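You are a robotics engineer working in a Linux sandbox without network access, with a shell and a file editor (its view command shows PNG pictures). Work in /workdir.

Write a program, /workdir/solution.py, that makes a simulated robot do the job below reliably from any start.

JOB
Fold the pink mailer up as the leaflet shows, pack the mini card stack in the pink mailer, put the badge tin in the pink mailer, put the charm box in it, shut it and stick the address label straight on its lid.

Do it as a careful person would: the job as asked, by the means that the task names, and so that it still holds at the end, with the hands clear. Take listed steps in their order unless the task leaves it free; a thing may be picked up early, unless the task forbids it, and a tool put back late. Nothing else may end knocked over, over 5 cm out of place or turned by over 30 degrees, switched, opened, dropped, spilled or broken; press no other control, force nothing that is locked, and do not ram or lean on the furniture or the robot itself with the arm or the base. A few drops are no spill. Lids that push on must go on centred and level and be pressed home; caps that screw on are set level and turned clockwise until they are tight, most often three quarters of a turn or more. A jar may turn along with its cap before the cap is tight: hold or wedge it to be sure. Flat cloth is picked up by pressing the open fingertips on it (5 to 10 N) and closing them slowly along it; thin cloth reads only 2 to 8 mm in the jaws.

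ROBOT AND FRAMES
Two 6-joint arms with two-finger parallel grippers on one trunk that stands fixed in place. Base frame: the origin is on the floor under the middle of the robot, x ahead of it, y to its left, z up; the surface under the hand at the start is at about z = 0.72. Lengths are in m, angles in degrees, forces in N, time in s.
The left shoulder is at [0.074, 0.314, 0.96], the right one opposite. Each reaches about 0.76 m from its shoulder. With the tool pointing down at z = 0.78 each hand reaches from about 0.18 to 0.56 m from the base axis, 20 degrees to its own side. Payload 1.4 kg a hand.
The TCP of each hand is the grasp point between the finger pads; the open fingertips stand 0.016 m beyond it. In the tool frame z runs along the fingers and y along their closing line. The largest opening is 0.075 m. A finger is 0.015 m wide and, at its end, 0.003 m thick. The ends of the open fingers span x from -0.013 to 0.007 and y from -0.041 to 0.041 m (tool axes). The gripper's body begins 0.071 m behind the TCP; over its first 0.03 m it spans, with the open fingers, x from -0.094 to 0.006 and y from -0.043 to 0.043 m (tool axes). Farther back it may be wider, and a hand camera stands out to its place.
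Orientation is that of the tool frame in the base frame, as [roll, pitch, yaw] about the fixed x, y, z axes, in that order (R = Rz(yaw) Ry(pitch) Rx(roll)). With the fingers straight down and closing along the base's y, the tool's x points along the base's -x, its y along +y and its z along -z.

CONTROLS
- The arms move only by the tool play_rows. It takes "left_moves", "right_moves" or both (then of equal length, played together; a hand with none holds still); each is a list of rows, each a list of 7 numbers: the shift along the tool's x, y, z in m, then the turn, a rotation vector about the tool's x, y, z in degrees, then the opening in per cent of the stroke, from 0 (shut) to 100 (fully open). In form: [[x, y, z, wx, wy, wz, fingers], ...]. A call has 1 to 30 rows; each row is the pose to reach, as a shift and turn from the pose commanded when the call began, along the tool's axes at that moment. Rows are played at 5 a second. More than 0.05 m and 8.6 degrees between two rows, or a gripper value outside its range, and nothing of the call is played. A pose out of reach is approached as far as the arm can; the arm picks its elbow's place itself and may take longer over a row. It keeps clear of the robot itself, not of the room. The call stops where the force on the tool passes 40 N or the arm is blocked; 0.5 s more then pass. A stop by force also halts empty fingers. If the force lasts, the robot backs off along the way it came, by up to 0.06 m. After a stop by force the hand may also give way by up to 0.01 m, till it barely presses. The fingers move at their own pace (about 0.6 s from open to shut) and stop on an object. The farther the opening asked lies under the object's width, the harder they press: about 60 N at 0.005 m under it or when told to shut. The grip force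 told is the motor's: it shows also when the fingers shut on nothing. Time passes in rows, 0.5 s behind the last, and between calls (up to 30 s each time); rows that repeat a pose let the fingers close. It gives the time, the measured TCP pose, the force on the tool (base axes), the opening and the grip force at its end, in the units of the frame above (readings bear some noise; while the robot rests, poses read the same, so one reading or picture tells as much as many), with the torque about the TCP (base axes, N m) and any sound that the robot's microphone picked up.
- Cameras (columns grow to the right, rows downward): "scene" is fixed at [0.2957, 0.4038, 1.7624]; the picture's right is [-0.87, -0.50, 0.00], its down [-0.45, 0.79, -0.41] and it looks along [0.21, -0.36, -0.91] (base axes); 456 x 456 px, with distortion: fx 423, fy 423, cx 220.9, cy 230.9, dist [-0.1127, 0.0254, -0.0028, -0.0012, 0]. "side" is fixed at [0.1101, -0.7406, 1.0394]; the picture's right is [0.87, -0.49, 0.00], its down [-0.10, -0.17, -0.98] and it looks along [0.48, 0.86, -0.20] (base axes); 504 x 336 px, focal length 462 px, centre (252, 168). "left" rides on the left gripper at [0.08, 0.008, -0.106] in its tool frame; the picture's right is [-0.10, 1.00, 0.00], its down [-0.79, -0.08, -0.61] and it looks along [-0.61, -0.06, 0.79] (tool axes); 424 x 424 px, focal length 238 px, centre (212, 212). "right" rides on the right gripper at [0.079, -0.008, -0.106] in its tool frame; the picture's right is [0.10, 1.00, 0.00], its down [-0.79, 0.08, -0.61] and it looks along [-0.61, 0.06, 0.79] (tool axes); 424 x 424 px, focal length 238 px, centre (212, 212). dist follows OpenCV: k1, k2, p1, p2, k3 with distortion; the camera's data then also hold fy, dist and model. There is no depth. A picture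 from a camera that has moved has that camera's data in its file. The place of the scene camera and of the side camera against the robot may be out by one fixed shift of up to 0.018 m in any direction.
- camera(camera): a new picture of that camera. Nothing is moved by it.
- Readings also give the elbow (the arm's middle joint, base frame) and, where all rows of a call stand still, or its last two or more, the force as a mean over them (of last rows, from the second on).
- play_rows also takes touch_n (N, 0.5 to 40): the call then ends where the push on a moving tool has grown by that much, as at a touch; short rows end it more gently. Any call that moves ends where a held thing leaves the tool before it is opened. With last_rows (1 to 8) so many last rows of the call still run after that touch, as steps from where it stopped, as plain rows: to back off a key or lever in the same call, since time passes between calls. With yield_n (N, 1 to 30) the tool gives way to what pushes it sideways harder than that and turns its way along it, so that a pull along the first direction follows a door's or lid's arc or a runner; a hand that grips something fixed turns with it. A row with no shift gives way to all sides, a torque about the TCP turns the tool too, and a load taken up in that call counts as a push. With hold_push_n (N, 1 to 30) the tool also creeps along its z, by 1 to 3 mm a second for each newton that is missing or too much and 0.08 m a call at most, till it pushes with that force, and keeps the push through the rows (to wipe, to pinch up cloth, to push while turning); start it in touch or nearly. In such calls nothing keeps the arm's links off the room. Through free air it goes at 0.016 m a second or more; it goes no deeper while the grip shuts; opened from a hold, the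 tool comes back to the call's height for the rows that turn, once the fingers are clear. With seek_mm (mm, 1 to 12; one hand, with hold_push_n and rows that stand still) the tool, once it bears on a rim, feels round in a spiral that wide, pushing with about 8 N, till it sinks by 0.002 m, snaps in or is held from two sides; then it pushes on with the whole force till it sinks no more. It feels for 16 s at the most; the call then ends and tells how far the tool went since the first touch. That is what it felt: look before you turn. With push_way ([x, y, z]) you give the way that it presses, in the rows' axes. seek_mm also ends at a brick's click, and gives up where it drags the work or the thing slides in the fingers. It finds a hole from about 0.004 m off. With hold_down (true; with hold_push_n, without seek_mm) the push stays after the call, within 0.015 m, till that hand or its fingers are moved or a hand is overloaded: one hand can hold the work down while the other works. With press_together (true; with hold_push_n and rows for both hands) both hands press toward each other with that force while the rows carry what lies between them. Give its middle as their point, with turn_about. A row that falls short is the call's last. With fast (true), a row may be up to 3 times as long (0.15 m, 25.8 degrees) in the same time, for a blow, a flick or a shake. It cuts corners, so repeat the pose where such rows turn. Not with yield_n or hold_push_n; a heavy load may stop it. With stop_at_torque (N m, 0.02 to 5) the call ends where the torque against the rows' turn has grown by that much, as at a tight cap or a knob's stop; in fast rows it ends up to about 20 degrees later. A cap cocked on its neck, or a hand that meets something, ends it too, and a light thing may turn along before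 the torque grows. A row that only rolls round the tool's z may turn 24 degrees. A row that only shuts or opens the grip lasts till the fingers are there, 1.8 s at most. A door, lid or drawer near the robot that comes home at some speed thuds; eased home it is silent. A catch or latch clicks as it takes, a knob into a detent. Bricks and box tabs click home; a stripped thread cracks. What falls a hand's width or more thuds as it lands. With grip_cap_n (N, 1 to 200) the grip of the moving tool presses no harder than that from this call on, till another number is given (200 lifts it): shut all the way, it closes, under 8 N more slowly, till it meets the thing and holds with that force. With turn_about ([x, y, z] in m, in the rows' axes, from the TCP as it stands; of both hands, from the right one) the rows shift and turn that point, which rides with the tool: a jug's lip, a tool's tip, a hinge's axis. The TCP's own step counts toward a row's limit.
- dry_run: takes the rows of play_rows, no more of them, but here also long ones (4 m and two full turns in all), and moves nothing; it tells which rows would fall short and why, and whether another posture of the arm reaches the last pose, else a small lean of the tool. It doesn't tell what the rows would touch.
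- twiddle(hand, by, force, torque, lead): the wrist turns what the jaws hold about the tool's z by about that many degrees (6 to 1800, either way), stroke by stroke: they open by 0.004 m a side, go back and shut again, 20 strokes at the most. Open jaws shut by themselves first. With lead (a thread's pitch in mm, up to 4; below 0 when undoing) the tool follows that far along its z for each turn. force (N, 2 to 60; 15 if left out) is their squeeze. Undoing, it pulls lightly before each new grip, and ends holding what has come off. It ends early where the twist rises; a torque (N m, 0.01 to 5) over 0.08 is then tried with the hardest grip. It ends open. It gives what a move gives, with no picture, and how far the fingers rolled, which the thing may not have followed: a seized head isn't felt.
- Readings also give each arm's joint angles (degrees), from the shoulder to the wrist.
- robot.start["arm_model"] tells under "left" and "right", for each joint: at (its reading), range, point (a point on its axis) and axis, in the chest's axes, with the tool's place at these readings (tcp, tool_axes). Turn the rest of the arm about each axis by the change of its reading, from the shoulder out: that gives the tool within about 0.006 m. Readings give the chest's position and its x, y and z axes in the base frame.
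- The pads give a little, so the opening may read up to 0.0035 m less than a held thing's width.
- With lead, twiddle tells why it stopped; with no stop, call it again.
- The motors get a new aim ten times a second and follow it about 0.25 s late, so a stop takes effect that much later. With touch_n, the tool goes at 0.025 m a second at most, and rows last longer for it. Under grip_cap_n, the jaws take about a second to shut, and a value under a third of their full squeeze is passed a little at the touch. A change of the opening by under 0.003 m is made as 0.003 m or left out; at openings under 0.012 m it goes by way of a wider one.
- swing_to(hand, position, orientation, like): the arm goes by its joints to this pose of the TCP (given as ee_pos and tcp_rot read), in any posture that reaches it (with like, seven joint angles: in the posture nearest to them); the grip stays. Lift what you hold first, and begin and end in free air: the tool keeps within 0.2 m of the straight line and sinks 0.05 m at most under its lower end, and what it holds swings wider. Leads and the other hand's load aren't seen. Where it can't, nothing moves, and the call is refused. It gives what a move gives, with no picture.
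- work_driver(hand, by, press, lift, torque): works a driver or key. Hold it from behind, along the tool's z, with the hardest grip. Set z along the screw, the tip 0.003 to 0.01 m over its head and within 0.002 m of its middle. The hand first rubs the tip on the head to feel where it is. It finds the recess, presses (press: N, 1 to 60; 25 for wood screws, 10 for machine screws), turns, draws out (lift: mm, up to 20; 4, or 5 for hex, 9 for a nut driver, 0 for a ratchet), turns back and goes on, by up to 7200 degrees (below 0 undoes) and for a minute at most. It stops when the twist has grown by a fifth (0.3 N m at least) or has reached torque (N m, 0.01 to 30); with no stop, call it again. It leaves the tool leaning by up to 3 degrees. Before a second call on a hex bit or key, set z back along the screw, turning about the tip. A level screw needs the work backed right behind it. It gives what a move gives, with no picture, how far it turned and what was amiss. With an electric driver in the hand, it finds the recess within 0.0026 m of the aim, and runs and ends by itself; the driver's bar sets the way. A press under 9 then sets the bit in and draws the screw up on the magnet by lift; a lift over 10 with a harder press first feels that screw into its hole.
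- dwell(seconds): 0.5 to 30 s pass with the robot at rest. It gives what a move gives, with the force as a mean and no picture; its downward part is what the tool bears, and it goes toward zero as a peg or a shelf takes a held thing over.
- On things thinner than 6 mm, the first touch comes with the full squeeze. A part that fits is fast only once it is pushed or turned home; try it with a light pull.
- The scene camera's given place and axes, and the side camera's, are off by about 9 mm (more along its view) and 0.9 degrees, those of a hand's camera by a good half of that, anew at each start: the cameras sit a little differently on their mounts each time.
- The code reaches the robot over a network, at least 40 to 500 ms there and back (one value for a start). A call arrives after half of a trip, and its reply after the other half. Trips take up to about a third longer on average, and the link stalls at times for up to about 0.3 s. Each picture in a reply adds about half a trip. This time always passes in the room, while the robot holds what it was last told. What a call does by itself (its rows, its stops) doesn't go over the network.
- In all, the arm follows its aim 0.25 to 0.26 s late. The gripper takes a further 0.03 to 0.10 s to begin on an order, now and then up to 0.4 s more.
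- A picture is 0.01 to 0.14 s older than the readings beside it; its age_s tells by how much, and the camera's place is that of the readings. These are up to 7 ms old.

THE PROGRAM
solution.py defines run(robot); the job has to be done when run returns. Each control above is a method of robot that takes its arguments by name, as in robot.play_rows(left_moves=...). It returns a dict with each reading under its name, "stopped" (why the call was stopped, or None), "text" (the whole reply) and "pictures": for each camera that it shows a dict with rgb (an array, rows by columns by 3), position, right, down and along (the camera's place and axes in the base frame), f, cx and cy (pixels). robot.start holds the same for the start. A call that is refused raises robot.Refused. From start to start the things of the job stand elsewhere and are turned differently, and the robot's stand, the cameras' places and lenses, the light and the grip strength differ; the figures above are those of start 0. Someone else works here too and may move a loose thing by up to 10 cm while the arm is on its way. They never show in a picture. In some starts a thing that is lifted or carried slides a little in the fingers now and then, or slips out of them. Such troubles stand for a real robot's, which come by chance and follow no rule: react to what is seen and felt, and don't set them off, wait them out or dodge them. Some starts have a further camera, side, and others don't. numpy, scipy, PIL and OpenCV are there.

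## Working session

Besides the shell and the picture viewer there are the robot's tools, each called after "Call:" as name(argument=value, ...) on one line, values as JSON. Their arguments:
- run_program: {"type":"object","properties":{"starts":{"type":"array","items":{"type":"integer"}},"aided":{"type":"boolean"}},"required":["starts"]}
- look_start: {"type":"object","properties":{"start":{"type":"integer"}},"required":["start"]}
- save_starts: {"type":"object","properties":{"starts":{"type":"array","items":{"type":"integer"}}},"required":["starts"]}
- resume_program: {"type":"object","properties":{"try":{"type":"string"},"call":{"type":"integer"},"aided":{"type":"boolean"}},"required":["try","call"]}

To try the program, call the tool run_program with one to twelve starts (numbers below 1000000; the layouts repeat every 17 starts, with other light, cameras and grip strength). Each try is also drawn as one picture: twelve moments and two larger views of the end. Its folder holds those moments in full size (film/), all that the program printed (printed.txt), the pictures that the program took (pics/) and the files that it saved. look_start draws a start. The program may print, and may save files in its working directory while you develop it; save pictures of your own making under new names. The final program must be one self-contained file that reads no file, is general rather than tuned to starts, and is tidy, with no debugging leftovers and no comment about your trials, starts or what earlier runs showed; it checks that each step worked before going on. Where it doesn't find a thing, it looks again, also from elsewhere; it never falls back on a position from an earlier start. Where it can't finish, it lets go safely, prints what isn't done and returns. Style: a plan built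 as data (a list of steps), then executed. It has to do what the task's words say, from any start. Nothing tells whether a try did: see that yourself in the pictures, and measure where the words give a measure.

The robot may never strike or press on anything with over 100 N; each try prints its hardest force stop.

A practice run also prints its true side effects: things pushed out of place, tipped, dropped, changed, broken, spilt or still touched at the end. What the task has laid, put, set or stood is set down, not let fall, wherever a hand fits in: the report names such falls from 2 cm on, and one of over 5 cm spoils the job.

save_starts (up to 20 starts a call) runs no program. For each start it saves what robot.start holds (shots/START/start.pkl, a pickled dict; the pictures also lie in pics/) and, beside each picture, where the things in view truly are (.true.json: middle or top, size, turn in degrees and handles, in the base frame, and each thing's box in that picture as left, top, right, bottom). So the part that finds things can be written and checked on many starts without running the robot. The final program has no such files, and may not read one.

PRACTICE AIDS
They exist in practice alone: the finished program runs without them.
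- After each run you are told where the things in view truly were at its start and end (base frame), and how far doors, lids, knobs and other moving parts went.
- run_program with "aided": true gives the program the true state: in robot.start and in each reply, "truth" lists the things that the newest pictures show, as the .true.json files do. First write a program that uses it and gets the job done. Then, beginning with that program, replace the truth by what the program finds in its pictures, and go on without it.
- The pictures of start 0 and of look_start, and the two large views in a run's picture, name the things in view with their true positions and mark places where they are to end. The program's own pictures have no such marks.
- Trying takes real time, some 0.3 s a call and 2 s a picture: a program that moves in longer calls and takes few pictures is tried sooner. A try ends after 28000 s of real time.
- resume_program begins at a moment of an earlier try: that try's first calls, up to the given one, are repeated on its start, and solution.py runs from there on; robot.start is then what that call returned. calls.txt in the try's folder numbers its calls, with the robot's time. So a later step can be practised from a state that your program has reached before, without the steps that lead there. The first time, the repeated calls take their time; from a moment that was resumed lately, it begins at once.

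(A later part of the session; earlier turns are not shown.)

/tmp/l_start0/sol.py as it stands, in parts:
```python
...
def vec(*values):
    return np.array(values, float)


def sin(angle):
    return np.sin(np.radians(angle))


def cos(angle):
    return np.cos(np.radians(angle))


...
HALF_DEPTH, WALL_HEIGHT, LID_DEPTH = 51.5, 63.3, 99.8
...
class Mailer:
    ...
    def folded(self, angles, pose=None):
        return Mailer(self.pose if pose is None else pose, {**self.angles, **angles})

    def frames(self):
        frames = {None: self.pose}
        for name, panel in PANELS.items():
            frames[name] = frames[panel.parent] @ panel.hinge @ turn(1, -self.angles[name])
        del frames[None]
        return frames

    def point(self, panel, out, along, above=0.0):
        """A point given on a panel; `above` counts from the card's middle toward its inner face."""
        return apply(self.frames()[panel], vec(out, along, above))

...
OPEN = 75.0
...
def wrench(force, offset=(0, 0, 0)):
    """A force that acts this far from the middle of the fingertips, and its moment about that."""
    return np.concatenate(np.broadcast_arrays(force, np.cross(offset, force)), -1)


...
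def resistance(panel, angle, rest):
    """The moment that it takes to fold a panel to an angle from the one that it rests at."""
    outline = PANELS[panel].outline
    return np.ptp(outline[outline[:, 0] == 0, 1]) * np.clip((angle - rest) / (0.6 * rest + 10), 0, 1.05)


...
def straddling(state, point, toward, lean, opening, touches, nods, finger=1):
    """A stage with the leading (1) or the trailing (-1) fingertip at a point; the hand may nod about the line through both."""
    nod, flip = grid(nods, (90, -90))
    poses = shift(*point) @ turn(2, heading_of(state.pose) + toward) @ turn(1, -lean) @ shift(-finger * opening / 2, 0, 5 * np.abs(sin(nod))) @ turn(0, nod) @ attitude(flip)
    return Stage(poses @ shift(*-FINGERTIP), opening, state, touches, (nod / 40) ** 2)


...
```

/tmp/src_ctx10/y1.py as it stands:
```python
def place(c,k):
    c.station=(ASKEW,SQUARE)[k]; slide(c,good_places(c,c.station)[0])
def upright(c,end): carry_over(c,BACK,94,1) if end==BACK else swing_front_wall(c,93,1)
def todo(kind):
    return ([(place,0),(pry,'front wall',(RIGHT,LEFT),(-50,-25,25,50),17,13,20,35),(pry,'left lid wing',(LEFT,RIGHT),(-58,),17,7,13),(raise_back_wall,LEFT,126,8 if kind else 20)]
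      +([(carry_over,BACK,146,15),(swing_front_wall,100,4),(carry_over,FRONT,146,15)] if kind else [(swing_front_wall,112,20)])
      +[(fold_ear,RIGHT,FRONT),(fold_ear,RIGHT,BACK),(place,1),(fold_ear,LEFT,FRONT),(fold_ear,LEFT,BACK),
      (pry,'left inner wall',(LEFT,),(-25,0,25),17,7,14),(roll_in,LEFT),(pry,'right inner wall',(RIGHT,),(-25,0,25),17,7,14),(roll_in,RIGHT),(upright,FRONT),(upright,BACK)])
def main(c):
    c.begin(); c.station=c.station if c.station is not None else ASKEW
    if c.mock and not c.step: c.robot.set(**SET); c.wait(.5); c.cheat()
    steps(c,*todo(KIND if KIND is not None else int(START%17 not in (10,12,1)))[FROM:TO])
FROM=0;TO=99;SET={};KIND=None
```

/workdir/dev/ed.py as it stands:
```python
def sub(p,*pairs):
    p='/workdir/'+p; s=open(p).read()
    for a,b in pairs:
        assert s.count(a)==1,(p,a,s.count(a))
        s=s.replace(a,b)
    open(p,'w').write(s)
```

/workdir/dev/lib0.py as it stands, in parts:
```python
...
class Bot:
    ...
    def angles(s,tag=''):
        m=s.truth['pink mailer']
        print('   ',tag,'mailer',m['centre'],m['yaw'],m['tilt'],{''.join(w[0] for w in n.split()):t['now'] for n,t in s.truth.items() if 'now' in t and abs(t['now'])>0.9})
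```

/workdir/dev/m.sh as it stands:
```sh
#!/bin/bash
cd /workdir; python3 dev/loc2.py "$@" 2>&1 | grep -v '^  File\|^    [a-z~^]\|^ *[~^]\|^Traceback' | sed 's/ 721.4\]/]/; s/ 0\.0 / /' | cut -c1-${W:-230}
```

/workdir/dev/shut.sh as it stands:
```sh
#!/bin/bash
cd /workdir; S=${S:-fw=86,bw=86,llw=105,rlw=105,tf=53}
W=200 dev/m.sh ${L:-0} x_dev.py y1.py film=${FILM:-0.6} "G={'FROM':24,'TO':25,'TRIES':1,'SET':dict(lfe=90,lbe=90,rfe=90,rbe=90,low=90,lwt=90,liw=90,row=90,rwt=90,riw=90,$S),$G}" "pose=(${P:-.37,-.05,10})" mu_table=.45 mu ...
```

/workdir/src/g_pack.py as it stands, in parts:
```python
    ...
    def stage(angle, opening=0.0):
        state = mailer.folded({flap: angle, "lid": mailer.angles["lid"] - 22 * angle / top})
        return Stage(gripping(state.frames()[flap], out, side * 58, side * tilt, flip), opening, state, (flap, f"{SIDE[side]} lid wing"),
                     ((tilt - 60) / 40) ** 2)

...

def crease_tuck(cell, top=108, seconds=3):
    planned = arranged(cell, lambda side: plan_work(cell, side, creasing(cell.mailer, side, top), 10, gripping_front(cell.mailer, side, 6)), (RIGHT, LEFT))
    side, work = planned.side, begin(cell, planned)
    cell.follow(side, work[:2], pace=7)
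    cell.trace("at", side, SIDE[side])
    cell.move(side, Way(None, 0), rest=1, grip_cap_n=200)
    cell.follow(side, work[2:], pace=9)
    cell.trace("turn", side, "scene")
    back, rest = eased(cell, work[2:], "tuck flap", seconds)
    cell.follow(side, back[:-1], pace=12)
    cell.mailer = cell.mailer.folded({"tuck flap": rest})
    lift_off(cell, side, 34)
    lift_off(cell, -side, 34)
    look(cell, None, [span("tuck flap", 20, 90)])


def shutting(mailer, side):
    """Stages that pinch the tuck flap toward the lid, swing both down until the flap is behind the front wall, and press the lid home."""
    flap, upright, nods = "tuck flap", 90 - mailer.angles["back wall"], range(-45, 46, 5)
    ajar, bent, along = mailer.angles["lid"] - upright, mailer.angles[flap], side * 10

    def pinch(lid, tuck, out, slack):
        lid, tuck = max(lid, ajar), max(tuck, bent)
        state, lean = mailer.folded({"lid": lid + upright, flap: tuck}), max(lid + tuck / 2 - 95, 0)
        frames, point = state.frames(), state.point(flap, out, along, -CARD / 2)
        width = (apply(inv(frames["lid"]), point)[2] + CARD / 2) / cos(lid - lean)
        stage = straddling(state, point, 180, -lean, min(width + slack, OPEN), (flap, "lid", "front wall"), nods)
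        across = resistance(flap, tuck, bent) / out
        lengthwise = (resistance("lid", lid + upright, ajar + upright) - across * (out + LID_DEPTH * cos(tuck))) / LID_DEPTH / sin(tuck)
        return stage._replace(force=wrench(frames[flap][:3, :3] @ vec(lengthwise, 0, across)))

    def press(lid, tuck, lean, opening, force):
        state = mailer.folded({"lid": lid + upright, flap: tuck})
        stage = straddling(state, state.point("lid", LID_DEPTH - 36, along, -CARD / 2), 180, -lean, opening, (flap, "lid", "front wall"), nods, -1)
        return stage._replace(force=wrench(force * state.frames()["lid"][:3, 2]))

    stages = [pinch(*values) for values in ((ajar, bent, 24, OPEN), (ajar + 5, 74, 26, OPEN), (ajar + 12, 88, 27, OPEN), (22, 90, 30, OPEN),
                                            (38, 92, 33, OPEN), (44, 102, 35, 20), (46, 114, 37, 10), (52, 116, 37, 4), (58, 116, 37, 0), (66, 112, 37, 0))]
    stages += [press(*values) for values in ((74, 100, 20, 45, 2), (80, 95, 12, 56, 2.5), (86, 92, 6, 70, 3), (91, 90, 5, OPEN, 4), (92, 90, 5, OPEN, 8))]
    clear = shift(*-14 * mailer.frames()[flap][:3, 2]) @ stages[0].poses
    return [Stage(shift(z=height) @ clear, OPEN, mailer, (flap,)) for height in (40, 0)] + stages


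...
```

```bash
cd /workdir/dev; python3 - <<'E'
from ed import sub
sub('src/g_pack.py',
('''    flap, upright, nods = "tuck flap", 90 - mailer.angles["back wall"], range(-45, 46, 5)
    ajar, bent, along = mailer.angles["lid"] - upright, mailer.angles[flap], side * 10

    def pinch(lid, tuck, out, slack):
        lid, tuck = max(lid, ajar), max(tuck, bent)
        state, lean = mailer.folded({"lid": lid + upright, flap: tuck}), max(lid + tuck / 2 - 95, 0)
''','''    flap, nods = "tuck flap", range(-45, 46, 5)
    ajar, bent, along = mailer.angles["lid"], mailer.angles[flap], side * 10

    def pinch(lid, tuck, out, slack, wall=90):
        lid, tuck = max(lid, ajar), max(tuck, bent)
        state, lean = mailer.folded({"back wall": wall, "lid": lid, flap: tuck}), max(lid + tuck / 2 - 95, 0)
'''),
('resistance("lid", lid + upright, ajar + upright)','resistance("lid", lid, ajar)'),
('state = mailer.folded({"lid": lid + upright, flap: tuck})\n        stage = straddling(state, state.point("lid"','state = mailer.folded({"back wall": 90, "lid": lid, flap: tuck})\n        stage = straddling(state, state.point("lid"'),
('''((ajar, bent, 24, OPEN), (ajar + 5, 74, 26, OPEN), (ajar + 12, 88, 27, OPEN), (22, 90, 30, OPEN),
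                                            (38, 92, 33, OPEN), (44, 102, 35, 20),''','''((ajar, bent, 28, OPEN, mailer.angles["back wall"]), (ajar + 4, bent + 12, 32, OPEN), (ajar + 9, 88, 32, OPEN),
                                            (22, 94, 32, OPEN), (38, 96, 33, OPEN), (44, 104, 35, 20),'''))
E
cd ..; for mu in .25 .35 .7 1.0; do MU=$mu dev/shut.sh "win=(14,30)" "eye=(-90,10,0.6)" 2>&1 | tail -9; done
```

```text
#7 t17 shut tip[ 81.9 -9.5 187.8] err[0.9 0.5 1.4] F[9.6 0.1 3.4] w75.0 | [368.6 -50.6] 10.0 fw=84 bw=86 l=1.4 tf=50 llw=100
#8 t19 shut tip[ 39.4 -9.6 163.6] err[-2.1 0.4 0.1] F[ 7.6 -0. 6.3] w75.0 | [368.4 -50.7] 10.0 fw=84 bw=91 l=15 tf=78 llw=99 
#9 t22 shut tip[ 0. -10. 122.2] err[-2.7 0. -1.9] F[3.6 0.6 3.1] w75.1 | [370.8 -50.5] 10.1 fw=84 bw=91 l=46 tf=84 llw=98 rwt
#10 t23 shut tip[-16.3 -10.3 102.1] err[-9.1 -0.3 -4.1] F[0.9 1.2 2.9] w55.7 | [371.5 -50.6] 10.4 fw=84 bw=91 l=59 tf=94 llw=98 rw
#11 t25 shut tip[-26.1 -11.7 86.1] err[-7.4 -1.7 -5.2] F[1.1 0.3 0.5] w44.5 | [373.7 -50.7] 11.5 fw=91 bw=91 l=69 tf=94 llw=98 rw
#12 t27 shut tip[-37.1 -11.2 73.9] err[ 1.9 -1.2 -0.1] F[-5.1 -1.3 4.3] w56.1 | [373.3 -50.5] 11.7 fw=88 bw=91 l=80 tf=58 llw=97
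#13 t28 shut tip[-42.6 -10.8 67.2] err[ 7.3 -0.8 3.9] F[-6.2 -2.3 11.3] w75.0 | [372.7 -50.4] 11.7 fw=91 bw=91 l=87 tf=50 llw=97
#16 t34 done | [371.6 -51.4] 11.6 fw=88 bw=91 l=56 tf=49 llw=96 rlw=96
near {'d': 0.056, 'who': ('left_rail', 'right_f-1_0'), 'call': 9} hits []
#7 t17 shut tip[ 81.9 -9.5 187.8] err[0.9 0.5 1.4] F[9.6 0.1 3.4] w75.0 | [368.6 -50.6] 10.0 fw=84 bw=86 l=1.4 tf=50 llw=100
#8 t19 shut tip[ 39.4 -9.6 163.6] err[-2.1 0.4 0.1] F[ 7.6 -0. 6.3] w75.0 | [368.4 -50.7] 10.0 fw=84 bw=91 l=15 tf=78 llw=99 
#9 t22 shut tip[ 0. -10. 122.2] err[-2.7 0. -1.9] F[3.6 0.6 3.1] w75.1 | [370.8 -50.5] 10.1 fw=84 bw=91 l=46 tf=84 llw=98 rwt
#10 t23 shut tip[-16.3 -10.3 102.1] err[-9.1 -0.3 -4.1] F[0.9 1.2 2.9] w55.7 | [371.5 -50.6] 10.4 fw=84 bw=91 l=59 tf=94 llw=98 rw
#11 t25 shut tip[-26.1 -11.7 86.1] err[-7.4 -1.7 -5.2] F[1.1 0.3 0.5] w44.5 | [373.7 -50.7] 11.5 fw=91 bw=91 l=69 tf=94 llw=98 rw
#12 t27 shut tip[-37.1 -11.2 73.9] err[ 1.9 -1.2 -0.1] F[-5.1 -1.3 4.3] w56.1 | [373.3 -50.5] 11.7 fw=88 bw=91 l=80 tf=58 llw=97
#13 t28 shut tip[-42.6 -10.8 67.2] err[ 7.3 -0.8 3.9] F[-6.2 -2.3 11.3] w75.0 | [372.7 -50.4] 11.7 fw=91 bw=91 l=87 tf=50 llw=97
#16 t34 done | [371.6 -51.4] 11.6 fw=88 bw=91 l=56 tf=49 llw=96 rlw=96
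near {'d': 0.056, 'who': ('left_rail', 'right_f-1_0'), 'call': 9} hits []
#7 t17 shut tip[ 82.1 -9.5 189.3] err[1.1 0.5 2.9] F[ 9.5 -0. 3.9] w75.0 | [368.7 -50.9] 9.9 fw=84 bw=84 l=1.4 tf=53 llw=100 rwt=
#8 t19 shut tip[ 39. -9.5 162.6] err[-2.5 0.5 -0.9] F[ 7.6 -0. 5.9] w75.0 | [368.7 -50.9] 9.9 fw=84 bw=91 l=11 tf=86 llw=99 rwt
#9 t22 shut tip[ 1.9 -9.6 122.7] err[-0.9 0.4 -1.4] F[4. 0.7 3. ] w75.1 | [369.9 -50.8] 9.9 fw=84 bw=91 l=41 tf=94 llw=98
#10 t23 shut tip[-12.2 -9.7 103.5] err[-5.1 0.3 -2.7] F[1.8 1.3 2.6] w55.7 | [370.1 -50.8] 10.0 fw=84 bw=91 l=53 tf=107 llw=98 r
#11 t25 shut tip[-21.2 -10.1 89.3] err[-2.5 -0.1 -2. ] F[2.1 0.6 0.2] w44.5 | [370.5 -50.9] 10.2 fw=84 bw=91 l=64 tf=112 llw=98 r
#12 t27 shut tip[-32.5 -9.9 77.3] err[6.5 0.1 3.4] F[-4.8 -1.5 5.3] w56.1 | [370.2 -50.7] 10.3 fw=84 bw=91 l=74 tf=98 llw=97 rw
#13 t28 shut tip[-45. -10.8 61.7] err[ 4.9 -0.8 -1.6] F[-2.6 -0.4 6.9] w75.0 | [366. -52. ] 10.3 fw=84 bw=91 l=93 tf=87 llw=97
#16 t34 done | [365.5 -52.2] 10.2 fw=84 bw=91 l=92 tf=87 llw=96 rlw=96
near {'d': 0.055, 'who': ('left_rail', 'right_f-1_0'), 'call': 9} hits []
#7 t17 shut tip[ 81.7 -10.2 190.3] err[ 0.7 -0.2 3.9] F[ 9.4 -0.4 4.4] w75.0 | [368.8 -51.1] 9.7 fw=84 bw=84 l=0.8 tf=55 llw=100 r
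#8 t19 shut tip[ 38.4 -10.2 161.7] err[-3. -0.2 -1.7] F[ 7.6 -0.2 5.7] w75.0 | [368.8 -51.1] 9.7 fw=84 bw=91 l=10 tf=88 llw=99 rwt
#9 t22 shut tip[ 3. -10.3 122.8] err[ 0.2 -0.3 -1.3] F[4.1 0.5 3. ] w75.1 | [369.5 -51. ] 9.8 fw=84 bw=91 l=38 tf=98 llw=98
#10 t23 shut tip[-10.7 -10.3 103.9] err[-3.5 -0.3 -2.3] F[2. 1.1 2.6] w55.7 | [369.6 -51. ] 9.8 fw=84 bw=91 l=51 tf=110 llw=98 rw
#11 t25 shut tip[-19.6 -10.5 90.3] err[-0.9 -0.5 -1.1] F[2.4 0.5 0.3] w44.4 | [369.8 -51. ] 9.9 fw=84 bw=91 l=62 tf=116 llw=98 rw
#12 t27 shut tip[-32.4 -9.9 77.3] err[6.6 0.1 3.4] F[-4.8 -1.5 5.2] w56.1 | [369.3 -50.7] 10.0 fw=84 bw=91 l=74 tf=98 llw=97 rw
#13 t28 shut tip[-45.1 -10.9 61.7] err[ 4.8 -0.9 -1.6] F[-2.8 -0.4 7. ] w75.0 | [365.4 -52.1] 9.9 fw=84 bw=91 l=93 tf=87 llw=97 
#16 t34 done | [364.3 -52.6] 9.7 fw=84 bw=91 l=92 tf=87 llw=96 rlw=96
near {'d': 0.055, 'who': ('left_rail', 'right_f-1_0'), 'call': 9} hits []
```

```bash
cd /workdir/dev; python3 - <<'E'
from ed import sub
sub('src/g_pack.py',
('''(ajar + 9, 88, 32, OPEN),
                                            (22, 94, 32, OPEN), (38, 96, 33, OPEN), (44, 104, 35, 20), (46, 114, 37, 10), (52, 116, 37, 4), (58, 116, 37, 0), (66, 112, 37, 0))]''',
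'''(ajar + 7, 86, 34, OPEN),
                                            (ajar + 11, 108, 35, OPEN), (20, 114, 36, 12), (32, 116, 37, 4), (44, 116, 37, 1), (52, 116, 37, 0),
                                            (58, 116, 37, 0), (66, 112, 37, 0))]'''))
E
cd ..; for mu in .35 .7 1.0; do MU=$mu dev/shut.sh "win=(14,30)" "eye=(-90,10,0.6)" 2>&1 | tail -9; done;  S=fw=84,bw=84,llw=95,rlw=95,tf=45,l=-8 P=.4,-.06,-5 MU=.4 dev/shut.sh | tail -9
```

```text
#7 t17 shut tip[ 81.9 -9.5 187.8] err[0.9 0.5 1.4] F[9.6 0.1 3.4] w75.0 | [368.6 -50.6] 10.0 fw=84 bw=86 l=1.4 tf=50 llw=100
#8 t19 shut tip[ 42.2 -9.5 166. ] err[-0.6 0.5 -0.1] F[7.9 0. 5.6] w75.0 | [368.4 -50.7] 10.0 fw=84 bw=91 l=13 tf=76 llw=99
#9 t21 shut tip[ 12.8 -11.5 133. ] err[-2.3 -1.5 -4.2] F[5.2 0.4 3.3] w49.3 | [368.2 -50.6] 10.2 fw=84 bw=91 l=14 tf=117 llw=98 rwt=
#10 t23 shut tip[ -1.4 -10.6 110.9] err[ 8.3 -0.6 3.3] F[4. 0.6 3.1] w45.5 | [368.9 -50.3] 10.2 fw=84 bw=91 l=33 tf=125 llw=96 rwt
#11 t25 shut tip[ -5.4 -10.1 100.1] err[13.2 -0.1 8.8] F[ 4.6 -0.1 1.1] w44.5 | [368.8 -50.3] 10.2 fw=84 bw=91 l=40 tf=130 llw=96 
#12 t27 shut tip[-12.2 -4.8 96.1] err[26.8 5.2 22.1] F[-5.9 -2.3 11.3] w56.4 | [348.9 -49.8] 9.2 fw=84 bw=91 l=23 tf=114 llw=96
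#13 t28 shut tip[-11.3 -4.4 89.7] err[38.6 5.6 26.4] F[-4.6 -3.2 16.6] w75.5 | [349.1 -49.7 726.6] 9.3 5.7 fw=84 bw=84 l=44 tf=87 llw=95 rbe=
#16 t34 done | [323.7 -77.6] 10.2 fw=84 bw=89 l=24 tf=78 llw=95 rlw=95
near {'d': 0.054, 'who': ('left_f-1_0', 'right_f-1_0'), 'call': 15} hits [('rf1_1', 'tuck_flap'), ('rrail', 'tuck_flap')]
#7 t17 shut tip[ 82.1 -9.5 189.3] err[1.1 0.5 2.9] F[ 9.5 -0. 3.9] w75.0 | [368.7 -50.9] 9.9 fw=84 bw=84 l=1.4 tf=53 llw=100 rwt=
#8 t19 shut tip[ 41.3 -9.5 165.9] err[-1.5 0.5 -0.2] F[ 7.8 -0. 5.6] w75.0 | [368.7 -50.9] 9.9 fw=84 bw=91 l=9 tf=82 llw=99 rwt=
#9 t21 shut tip[ 13.1 -9.5 135.8] err[-2. 0.5 -1.3] F[5. 0.7 4.4] w49.3 | [368.7 -50.8] 9.9 fw=84 bw=91 l=24 tf=116 llw=98
#10 t23 shut tip[-10.9 -9.9 106.4] err[-1.2 0.1 -1.1] F[2.4 1.2 2.7] w45.4 | [370.3 -50.7] 9.9 fw=84 bw=91 l=48 tf=115 llw=98 rwt=
#11 t25 shut tip[-19.1 -9.9 90.8] err[-0.4 0.1 -0.6] F[2.5 0.6 0.3] w44.4 | [370.3 -50.7] 10.0 fw=84 bw=91 l=61 tf=116 llw=98 r
#12 t27 shut tip[-31.8 -9.4 77.9] err[7.2 0.6 3.9] F[-4.7 -1.3 5.2] w56.1 | [368.5 -50.4] 10.2 fw=84 bw=91 l=73 tf=99 llw=97 rw
#13 t28 shut tip[-44.5 -10.5 61.8] err[ 5.4 -0.5 -1.5] F[-2.3 -0.2 6.7] w75.0 | [364.1 -51.9] 10.1 fw=84 bw=91 l=93 tf=87 llw=97
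#16 t34 done | [363.5 -52.1] 10.0 fw=84 bw=91 l=92 tf=88 llw=96 rlw=96
near {'d': 0.059, 'who': ('left_rail', 'right_f-1_0'), 'call': 9} hits []
#7 t17 shut tip[ 81.7 -10.2 190.3] err[ 0.7 -0.2 3.9] F[ 9.4 -0.4 4.4] w75.0 | [368.8 -51.1] 9.7 fw=84 bw=84 l=0.8 tf=55 llw=100 r
#8 t19 shut tip[ 40.7 -10.2 165.1] err[-2.1 -0.2 -0.9] F[ 7.7 -0.2 5.5] w75.0 | [368.8 -51.1] 9.7 fw=84 bw=91 l=8.2 tf=85 llw=99 rw
#9 t21 shut tip[ 14. -10.2 135.6] err[-1.1 -0.2 -1.5] F[5.3 0.5 4.2] w49.3 | [368.7 -51. ] 9.8 fw=84 bw=91 l=22 tf=117 llw=98
#10 t23 shut tip[-10. -10.4 106.5] err[-0.3 -0.4 -1. ] F[2.6 1. 2.7] w45.4 | [370.1 -50.8] 9.8 fw=84 bw=91 l=47 tf=116 llw=98 rwt=
#11 t25 shut tip[-18.3 -10.4 91. ] err[ 0.4 -0.4 -0.4] F[2.6 0.5 0.3] w44.4 | [370.1 -50.8] 9.8 fw=84 bw=91 l=60 tf=117 llw=98 rw
#12 t27 shut tip[-31.9 -9.6 77.7] err[7. 0.4 3.7] F[-4.7 -1.4 5.3] w56.1 | [368.6 -50.4] 9.9 fw=84 bw=91 l=74 tf=99 llw=97 rwt
#13 t28 shut tip[-44.9 -10.6 61.8] err[ 5. -0.6 -1.5] F[-2.7 -0.4 6.9] w75.0 | [364.3 -51.9] 9.9 fw=84 bw=91 l=93 tf=87 llw=97 
#16 t34 done | [362.9 -52.5] 9.7 fw=84 bw=91 l=91 tf=88 llw=96 rlw=96
near {'d': 0.059, 'who': ('left_rail', 'right_f-1_0'), 'call': 9} hits []
#10 t32 shut tip[109.2 -9.7 191.5] err[1. 0.3 1.1] F[ 9.5 -0.8 2.8] w75.0 | [355.1 -50.3] 14.1 fw=84 bw=84 l=-7.2 tf=41 llw=87 rw
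#11 t35 shut tip[ 54.9 -9.9 173.6] err[-2.2 0.1 1. ] F[ 7.9 -2. 6.1] w75.0 | [348.1 -51.9] 13.9 fw=84 bw=91 l=4.8 tf=71 llw=87
#12 t37 shut tip[ 15.2 -14.1 129. ] err[ 0.1 -4.1 -9.2] F[ 6.4 -1.7 1.2] w51.6 | [345.5 -54.9 722.3] 13.7 0.9 fw=84 bw=91 l=-2.5 tf=117 llw=87 rb
#13 t39 shut tip[ 6.9 -14. 114.9] err[16.7 -4. 6.3] F[ 6.6 -2.5 2.7] w46.2 | [337.8 -56.2 721.5] 13.7 fw=84 bw=91 l=6.1 tf=131 llw=87
#14 t41 shut tip[ 5.9 -12.5 110.5] err[25. -2.5 18.2] F[ 4.2 -1.7 5. ] w45.0 | [338.8 -54.9] 13.3 fw=84 bw=91 l=16 tf=140 llw=87
#15 t43 shut tip[ -3.4 -8.6 106.8] err[35.8 1.4 31.8] F[-8.5 -2.5 16.6] w56.3 | [340.8 -53.1 723.2] 13.0 2.0 fw=84 bw=86 l=30 tf=108 llw=87 rb
#16 t44 shut tip[-4.8 -7.6 95.4] err[45.2 2.4 31.1] F[ 2.8 -0.5 12.9] w75.0 | [339.4 -56.2 736.5] 16.6 17.0 fw=84 bw=84 l=57 tf=83 llw=89
#19 t50 done | [ 311. -102.8 721.5] 21.3 fw=84 bw=83 l=33 tf=82 llw=89 rlw=89
near {'d': 0.048, 'who': ('right_rail', 'beam'), 'call': 6} hits [('rf-1_1', 'lid'), ('rf1_1', 'tuck_flap'), ('rrail', 'tuck_flap')]
```

```bash
cd /workdir/dev; python3 - <<'E'
from ed import sub
sub('src/g_pack.py',
('''        lengthwise = (resistance("lid", lid, ajar) - across * (out + LID_DEPTH * cos(tuck))) / LID_DEPTH / sin(tuck)
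        return stage._replace(force=wrench(frames[flap][:3, :3] @ vec(lengthwise, 0, across)))
''','''        moment = resistance("lid", lid, ajar) - across * (out + LID_DEPTH * cos(tuck))
        if slack < OPEN:
            drive = frames["lid"][:3, 2] * moment / (LID_DEPTH + out * cos(tuck) - width * sin(lid - lean))
        else:
            drive = frames[flap][:3, 0] * moment / LID_DEPTH / sin(tuck)
        return stage._replace(force=wrench(across * frames[flap][:3, 2] + drive))
'''))
E
cd ..; for mu in .35 .7; do MU=$mu dev/shut.sh "win=(14,30)" "eye=(-90,10,0.6)" 2>&1 | tail -9; done;  S=fw=84,bw=84,llw=95,rlw=95,tf=45,l=-8 P=.38,-.06,5 MU=.4 dev/shut.sh | tail -9
```

```text
#7 t17 shut tip[ 81.9 -9.5 187.8] err[0.9 0.5 1.4] F[9.6 0.1 3.4] w75.0 | [368.6 -50.6] 10.0 fw=84 bw=86 l=1.4 tf=50 llw=100
#8 t19 shut tip[ 42.2 -9.5 166. ] err[-0.6 0.5 -0.1] F[7.9 0. 5.6] w75.0 | [368.4 -50.7] 10.0 fw=84 bw=91 l=13 tf=76 llw=99
#9 t21 shut tip[ 9.4 -11.2 132.8] err[-5.6 -1.2 -4.4] F[5.3 0.4 3.1] w49.3 | [368.2 -50.6] 10.1 fw=84 bw=91 l=16 tf=114 llw=98 rwt=
#10 t23 shut tip[ -7.3 -10.2 110.5] err[ 2.4 -0.2 2.9] F[3.5 0.2 5. ] w45.7 | [369. -50.1] 10.2 fw=84 bw=91 l=38 tf=118 llw=96 rwt
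#11 t25 shut tip[-16.3 -10. 93.7] err[2.4 0. 2.4] F[ 3.3 -0.1 2.3] w44.7 | [370.1 -49.6] 10.1 fw=84 bw=91 l=54 tf=118 llw=96 rwt
#12 t27 shut tip[-31.4 -8.9 78.3] err[7.6 1.1 4.3] F[-4.8 -1.2 5.2] w56.1 | [367.7 -49.3] 10.2 fw=84 bw=91 l=73 tf=99 llw=96 rw
#13 t28 shut tip[-44.7 -10.6 61.7] err[ 5.2 -0.6 -1.6] F[-2. -0.2 6.8] w75.0 | [365.7 -49.7] 10.3 fw=84 bw=91 l=93 tf=87 llw=96
#16 t34 done | [365.3 -49.8] 10.3 fw=84 bw=91 l=90 tf=89 llw=95 rlw=95
near {'d': 0.06, 'who': ('left_rail', 'right_f-1_0'), 'call': 9} hits []
#7 t17 shut tip[ 82.1 -9.5 189.3] err[1.1 0.5 2.9] F[ 9.5 -0. 3.9] w75.0 | [368.7 -50.9] 9.9 fw=84 bw=84 l=1.4 tf=53 llw=100 rwt=
#8 t19 shut tip[ 41.3 -9.5 165.9] err[-1.5 0.5 -0.2] F[ 7.8 -0. 5.6] w75.0 | [368.7 -50.9] 9.9 fw=84 bw=91 l=9 tf=82 llw=99 rwt=
#9 t21 shut tip[ 9.2 -9.5 134.8] err[-5.8 0.5 -2.3] F[5.1 0.7 4. ] w49.3 | [368.7 -50.8] 9.9 fw=84 bw=91 l=26 tf=112 llw=98
#10 t23 shut tip[-15.4 -10.5 104.2] err[-5.7 -0.5 -3.4] F[3.1 1.1 2.9] w45.5 | [373.3 -50.8] 10.1 fw=84 bw=91 l=51 tf=103 llw=98 rwt
#11 t25 shut tip[-23.1 -10.5 87.2] err[-4.4 -0.5 -4.1] F[ 3.8 1. -0.2] w44.4 | [373.3 -50.8] 10.1 fw=84 bw=91 l=64 tf=104 llw=98 
#12 t27 shut tip[-32.9 -9.9 76.9] err[6. 0.1 3. ] F[-4.8 -1.4 5. ] w56.1 | [371.2 -50.6] 10.4 fw=84 bw=91 l=75 tf=98 llw=97 rw
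#13 t28 shut tip[-45.3 -10.9 61.6] err[ 4.6 -0.9 -1.7] F[-2.8 -0.4 6.9] w75.0 | [367.2 -51.9] 10.4 fw=84 bw=91 l=93 tf=87 llw=97
#16 t34 done | [366.7 -52.2] 10.4 fw=84 bw=91 l=92 tf=87 llw=96 rlw=96
near {'d': 0.059, 'who': ('left_rail', 'right_f-1_0'), 'call': 9} hits []
#7 t17 shut tip[107.8 -9.5 190.5] err[1. 0.5 1.2] F[10.3 -0.6 3.2] w75.0 | [379.5 -60.2] 5.0 fw=84 bw=84 l=-7.0 tf=41 llw=90 rwt=
#8 t20 shut tip[ 56.1 -10.7 174. ] err[-0.9 -0.7 1.7] F[ 8.5 -1. 7.7] w75.0 | [370.3 -61.4] 3.9 fw=84 bw=91 l=4.8 tf=66 llw=89 
#9 t22 shut tip[ 5.3 -10.1 137. ] err[-9.8 -0.1 -0.9] F[ 0.9 -0.6 4.9] w49.3 | [379.6 -61.4] 4.4 fw=84 bw=84 l=45 tf=84 llw=89 r
#10 t24 shut tip[-21.7 -13.4 99.6] err[-11.9 -3.4 -8.7] F[2.6 0.1 1.6] w45.4 | [386.4 -62.5] 6.5 fw=84 bw=91 l=64 tf=78 llw=89 
#11 t26 shut tip[-29.5 -13.5 83.2] err[-10.5 -3.5 -8.8] F[ 2.6 -0.4 -0.1] w44.4 | [386.4 -62.5] 6.5 fw=85 bw=91 l=77 tf=73 llw=89 row=
#12 t28 shut tip[-37.6 -11.7 74. ] err[ 1.5 -1.7 -0.7] F[-5.1 -1.1 4.7] w56.0 | [386.4 -62.4] 6.6 fw=86 bw=91 l=81 tf=53 llw=89 
#13 t29 shut tip[-42.7 -11.1 68.9] err[ 7.3 -1.1 4.9] F[-6.9 -2.9 13.2] w75.0 | [385.8 -62.2] 6.6 fw=85 bw=91 l=86 tf=31 llw=89 
#16 t35 done | [385.1 -63.1] 6.6 fw=85 bw=91 l=59 tf=42 llw=89 rlw=89
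near {'d': 0.068, 'who': ('left_f-1_0', 'right_f-1_0'), 'call': 13} hits []
```

```bash
cd /workdir/dev; python3 - <<'E'
from ed import sub
sub('src/g_pack.py',
('''        if slack < OPEN:
            drive = frames["lid"][:3, 2] * moment / (LID_DEPTH + out * cos(tuck) - width * sin(lid - lean))
        else:
            drive = frames[flap][:3, 0] * moment / LID_DEPTH / sin(tuck)
''','''        drive = frames[flap][:3, 0] * moment / LID_DEPTH / sin(tuck)
        if slack < OPEN:
            drive = (drive + frames["lid"][:3, 2] * moment / (LID_DEPTH + out * cos(tuck) - width * sin(lid - lean))) / 2
'''),('def crease_tuck(cell, top=108, seconds=3)','def crease_tuck(cell, top=110, seconds=6)'))
E
cd ..; for mu in .4 .7; do for s in tf=60,l=-6 tf=54,l=-6; do S=fw=84,bw=84,llw=105,rlw=105,$s P=.38,-.06,5 MU=$mu dev/shut.sh | tail -9 | cut -c1-20,45-200 | sed -n '2,5p;8p'; done; done
```

```text
#8 t19 shut tip[ 52..6 -0.1] F[ 9. -0.2 4.7] w75.0 | [378.3 -60.4] 4.9 fw=84 bw=91 l=6.7 tf=77 llw=99 rw
#9 t22 shut tip[ 12..6 -4. ] F[5.3 0.1 3.1] w49.3 | [378. -60.3] 5.1 fw=84 bw=91 l=11 tf=118 llw=97
#10 t24 shut tip[ 2.-0.7 5.5] F[5.2 0.2 3.3] w45.5 | [378.3 -59.9] 5.1 fw=84 bw=91 l=26 tf=129 llw=96 rw
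#11 t25 shut tip[ -5 -0.5 8.5] F[ 5.2 -0.3 1.3] w44.5 | [378.3 -59.8] 5.1 fw=84 bw=91 l=39 tf=131 llw=96
#16 t34 done | [335. l=27 tf=80 llw=95 rlw=95
#8 t20 shut tip[ 51..3 -0.3] F[ 8.7 -0.2 5.6] w75.0 | [377.4 -60.7] 4.9 fw=84 bw=91 l=6.9 tf=76 llw=99 
#9 t22 shut tip[ 11.-1.3 -3.8] F[5.1 0.3 3.3] w49.3 | [377.2 -60.6] 5.0 fw=84 bw=91 l=11 tf=118 llw=97
#10 t24 shut tip[ 1.0.6 4.9] F[4.9 0.3 3.3] w45.5 | [377.7 -60.2] 4.9 fw=84 bw=91 l=27 tf=128 llw=96 rw
#11 t26 shut tip[ -6-0.4 8.1] F[ 5.1 -0.2 1.3] w44.5 | [377.8 -60.1] 4.9 fw=84 bw=91 l=40 tf=131 llw=96 r
#16 t35 done | [336.l=27 tf=79 llw=95 rlw=95
#8 t19 shut tip[ 51..4 -0.8] F[ 8.7 -0.2 4.6] w75.0 | [379.5 -60.3] 4.9 fw=84 bw=91 l=5.1 tf=81 llw=99 rw
#9 t22 shut tip[ 11..2 -2. ] F[5.1 0.5 4. ] w49.3 | [379.4 -60.3] 5.0 fw=84 bw=91 l=25 tf=115 llw=98
#10 t24 shut tip[-12 -0.8 -3.1] F[3.2 1. 2. ] w45.4 | [383.2 -60.4] 5.2 fw=84 bw=91 l=49 tf=110 llw=98 rwt=
#11 t25 shut tip[-20-0.9 -2.4] F[ 3.3 0.7 -0.2] w44.4 | [383.2 -60.4] 5.2 fw=84 bw=91 l=62 tf=110 llw=98 r
#16 t34 done | [375. l=92 tf=87 llw=96 rlw=96
#8 t20 shut tip[ 50..6 -1.1] F[ 8.5 -0. 5.3] w75.0 | [379.4 -60.3] 5.0 fw=84 bw=91 l=5.9 tf=80 llw=99 
#9 t22 shut tip[ 9.75 -2. ] F[4.7 0.5 4.2] w49.3 | [379.4 -60.3] 5.0 fw=84 bw=91 l=28 tf=113 llw=98
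#10 t24 shut tip[-14 -0.2 -3.6] F[2.8 1.3 2.1] w45.4 | [383.5 -60.4] 5.1 fw=84 bw=91 l=53 tf=106 llw=98 rwt=
#11 t26 shut tip[-22-0.8 -3.7] F[ 3. 0.7 -0.3] w44.4 | [383.6 -60.7] 5.5 fw=84 bw=91 l=66 tf=105 llw=98
#16 t35 done | [377. l=92 tf=87 llw=96 rlw=96
```

```bash
cd /workdir/dev; python3 - <<'E'
from ed import sub
sub('src/g_pack.py',
('''        drive = frames[flap][:3, 0] * moment / LID_DEPTH / sin(tuck)
        if slack < OPEN:
            drive = (drive + frames["lid"][:3, 2] * moment / (LID_DEPTH + out * cos(tuck) - width * sin(lid - lean))) / 2
''','''        if slack < OPEN:
            drive = frames["lid"][:3, 2] * moment / (LID_DEPTH + out * cos(tuck) - width * sin(lid - lean))
        else:
            drive = frames[flap][:3, 0] * moment / LID_DEPTH / sin(tuck)
'''),('max(lid + tuck / 2 - 95, 0)','np.clip(lid - 22, 0, 34)'),
('(20, 114, 36, 12), (32, 116, 37, 4), (44, 116, 37, 1)','(18, 114, 36, 8), (28, 116, 36, 1), (40, 116, 36, 0)'),('(52, 116, 37, 0)','(50, 116, 36, 0)'),('(58, 116, 37, 0), (66, 112, 37, 0)','(58, 116, 36, 0), (66, 112, 36, 0)'),
('(74, 100, 20, 45, 2), (80, 95, 12, 56, 2.5), (86, 92, 6, 70, 3)','(74, 100, 26, 45, 2), (80, 95, 16, 56, 2.5), (86, 92, 8, 70, 3)'))
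E
cd ..; for mu in .4 .7 1; do for s in tf=60,l=-6 tf=54,l=0; do S=fw=84,bw=84,llw=105,rlw=105,$s P=.38,-.06,5 MU=$mu dev/shut.sh | tail -9 | sed -E 's/tip\[[^]]*\] //; s/F\[[^]]*\] //; s/llw.*//' | sed -n '3,6p;8p'; done; done
```

```text
#9 t22 shut err[-0.8 -0.7 -2.4] w44.9 | [378.7 -60.1] 5.1 fw=84 bw=91 l=10 tf=117 
#10 t24 shut err[ 1.2 -0.3 0.8] w37.6 | [379.9 -59.8] 5.1 fw=84 bw=91 l=37 tf=118 
#11 t26 shut err[ 2.7 -0.2 2.2] w38.0 | [381.4 -59.5] 5.1 fw=84 bw=91 l=55 tf=118 
#12 t28 shut err[7.4 1. 4.4] w56.1 | [378.7 -59.2] 5.4 fw=84 bw=91 l=72 tf=99 
#16 t35 done | [375.7 -59.8] 5.4 fw=84 bw=91 l=90 tf=90 
#9 t22 shut err[-5.2 -0.4 -4. ] w44.8 | [378.9 -60.2] 5.1 fw=84 bw=91 l=15 tf=114 
#10 t24 shut err[ 1.5 -0.3 1.4] w37.6 | [379.8 -59.9] 5.0 fw=84 bw=91 l=37 tf=118 
#11 t25 shut err[ 2.8 -0.1 2.1] w38.0 | [381.8 -59.5] 5.0 fw=84 bw=91 l=55 tf=117 
#12 t27 shut err[7.6 1.1 4.6] w56.1 | [378.5 -59.3] 5.3 fw=84 bw=91 l=72 tf=99 
#16 t34 done | [374.9 -60. ] 5.3 fw=84 bw=91 l=91 tf=88 
#9 t22 shut err[-4.2 0.2 -1.9] w44.8 | [379.4 -60.3] 5.0 fw=84 bw=91 l=23 tf=114 
#10 t24 shut err[-2.7 -0.6 -3.4] w37.3 | [383.1 -60.4] 5.0 fw=84 bw=91 l=44 tf=111 
#11 t26 shut err[-1.7 -0.8 -1.8] w37.9 | [383.1 -60.4] 5.0 fw=84 bw=91 l=60 tf=110 
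#12 t28 shut err[7.1 0.6 4. ] w56.1 | [379.7 -59.7] 5.1 fw=84 bw=91 l=73 tf=99 
#16 t35 done | [373.8 -61.4] 4.9 fw=84 bw=91 l=92 tf=87 
#9 t22 shut err[-6. 0.3 -1.8] w44.9 | [379.3 -60.4] 4.9 fw=84 bw=91 l=26 tf=112 
#10 t24 shut err[-6. -0.6 -5. ] w37.3 | [385. -60.4] 5.1 fw=84 bw=91 l=50 tf=102 
#11 t25 shut err[-4.3 -0.6 -4.3] w37.8 | [385. -60.4] 5.1 fw=84 bw=91 l=66 tf=101 
#12 t27 shut err[6.5 0.4 3.4] w56.1 | [381.5 -59.6] 5.4 fw=84 bw=91 l=74 tf=98 
#16 t34 done | [376. -61.2] 5.2 fw=84 bw=91 l=93 tf=87 
#9 t22 shut err[-4.8 0.1 -2. ] w44.8 | [379.6 -60.3] 4.9 fw=84 bw=91 l=25 tf=113 
#10 t24 shut err[-5.3 -0.7 -4.7] w37.3 | [384.1 -60.5] 5.1 fw=84 bw=91 l=48 tf=106 
#11 t26 shut err[-3.7 -0.8 -4. ] w37.8 | [384.1 -60.5] 5.1 fw=84 bw=91 l=64 tf=104 
#12 t28 shut err[6.7 0.1 3.4] w56.1 | [381. -59.6] 5.5 fw=84 bw=91 l=74 tf=98 
#16 t35 done | [375. -61.4] 5.1 fw=84 bw=91 l=92 tf=87 
#9 t22 shut err[-5.7 -0.1 -2. ] w44.9 | [379.2 -60.5] 4.9 fw=84 bw=91 l=26 tf=112 
#10 t24 shut err[-6. -0.7 -5. ] w37.3 | [384.8 -60.5] 5.0 fw=84 bw=91 l=50 tf=103 
#11 t25 shut err[-4.2 -0.8 -4.3] w37.8 | [384.8 -60.5] 5.1 fw=84 bw=91 l=66 tf=101 
#12 t27 shut err[6. 0. 2.9] w56.1 | [381.8 -59.4] 5.3 fw=84 bw=91 l=75 tf=98 
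#16 t34 done | [376. -60.9] 5.0 fw=84 bw=91 l=93 tf=87 
```

```bash
cd /workdir/dev; python3 - <<'E'
from ed import sub
sub('src/g_pack.py',
('(18, 114, 36, 8), (28, 116, 36, 1), (40, 116, 36, 0)','(16, 114, 37, 6), (28, 116, 37, -2), (40, 116, 37, -5)'),('(50, 116, 36, 0)','(50, 116, 37, -5)'),('(58, 116, 36, 0), (66, 112, 36, 0)','(58, 116, 37, -5), (66, 112, 37, -4)'),
('if slack < OPEN:','if slack < 0:'))
E
cd ..; for mu in .4 .7 1; do for s in tf=60,l=-6 tf=54,l=0; do S=fw=84,bw=84,llw=105,rlw=105,$s P=.38,-.06,5 MU=$mu dev/shut.sh | tail -9 | sed -E 's/tip\[[^]]*\] //; s/F\[[^]]*\] //; s/llw.*//' | sed -n '3,5p;8p'; done; done
```

```text
#9 t22 shut err[-2.3 -1.1 -3.1] w43.5 | [377.9 -60.3] 5.1 fw=84 bw=91 l=11 tf=118 
#10 t24 shut err[ 4.8 -0.8 2.9] w33.5 | [378.5 -60.1] 5.2 fw=84 bw=91 l=37 tf=124 
#11 t25 shut err[ 4.3 -0.2 3.6] w34.0 | [380.3 -59.4] 5.1 fw=84 bw=91 l=56 tf=123 
#16 t34 done | [375.8 -59.5 721.5] 5.4 fw=84 bw=91 l=87 tf=91 
#9 t22 shut err[-3.7 -1.3 -4.3] w43.4 | [378.8 -60.2] 5.1 fw=84 bw=91 l=14 tf=116 
#10 t24 shut err[ 0.6 -0.7 0.4] w33.5 | [380.6 -59.6] 5.0 fw=84 bw=91 l=42 tf=117 
#11 t25 shut err[ 0.7 -0.4 0.6] w34.0 | [382.2 -59.2] 5.0 fw=84 bw=91 l=61 tf=115 
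#16 t34 done | [376.6 -59. ] 5.5 fw=84 bw=91 l=92 tf=88 
#9 t22 shut err[-2.2 0.3 -1.1] w43.4 | [379.4 -60.3] 5.0 fw=84 bw=91 l=22 tf=116 
#10 t24 shut err[-1. -0.2 -1.4] w33.4 | [380.9 -60.2] 5.0 fw=84 bw=91 l=44 tf=116 
#11 t25 shut err[ 0.4 -0.4 0.8] w34.0 | [382.4 -60.3] 4.9 fw=84 bw=91 l=61 tf=115 
#16 t34 done | [374. -61.8] 5.1 fw=84 bw=91 l=91 tf=88 
#9 t22 shut err[-2.6 0.5 -1. ] w43.4 | [379.3 -60.3] 5.0 fw=84 bw=91 l=22 tf=116 
#10 t24 shut err[-1.8 -0.4 -2.7] w33.4 | [383.2 -60.6] 5.0 fw=84 bw=91 l=47 tf=112 
#11 t25 shut err[-1.6 -0.4 -1.3] w34.0 | [383.2 -60.6] 5.0 fw=84 bw=91 l=63 tf=110 
#16 t34 done | [374.6 -61.8] 5.2 fw=84 bw=91 l=92 tf=87 
#9 t22 shut err[-1.8 -0.1 -1.2] w43.4 | [379.5 -60.3] 5.0 fw=84 bw=91 l=21 tf=117 
#10 t24 shut err[-2.4 -0.5 -3.1] w33.3 | [382.7 -60.4] 5.1 fw=84 bw=91 l=47 tf=113 
#11 t25 shut err[-2.2 -0.6 -1.8] w34.0 | [382.7 -60.4] 5.1 fw=84 bw=91 l=64 tf=110 
#16 t34 done | [374.6 -62.2] 5.3 fw=84 bw=91 l=92 tf=87 
#9 t22 shut err[-2.2 0.1 -1.2] w43.4 | [379.2 -60.5] 4.9 fw=84 bw=91 l=22 tf=116 
#10 t24 shut err[-1.8 -0.6 -2.9] w33.4 | [383.2 -60.7] 5.0 fw=84 bw=91 l=47 tf=112 
#11 t25 shut err[-1.7 -0.6 -1.6] w34.0 | [383.2 -60.7] 5.0 fw=84 bw=91 l=64 tf=109 
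#16 t34 done | [375.9 -61.9] 5.1 fw=84 bw=91 l=92 tf=87 
```

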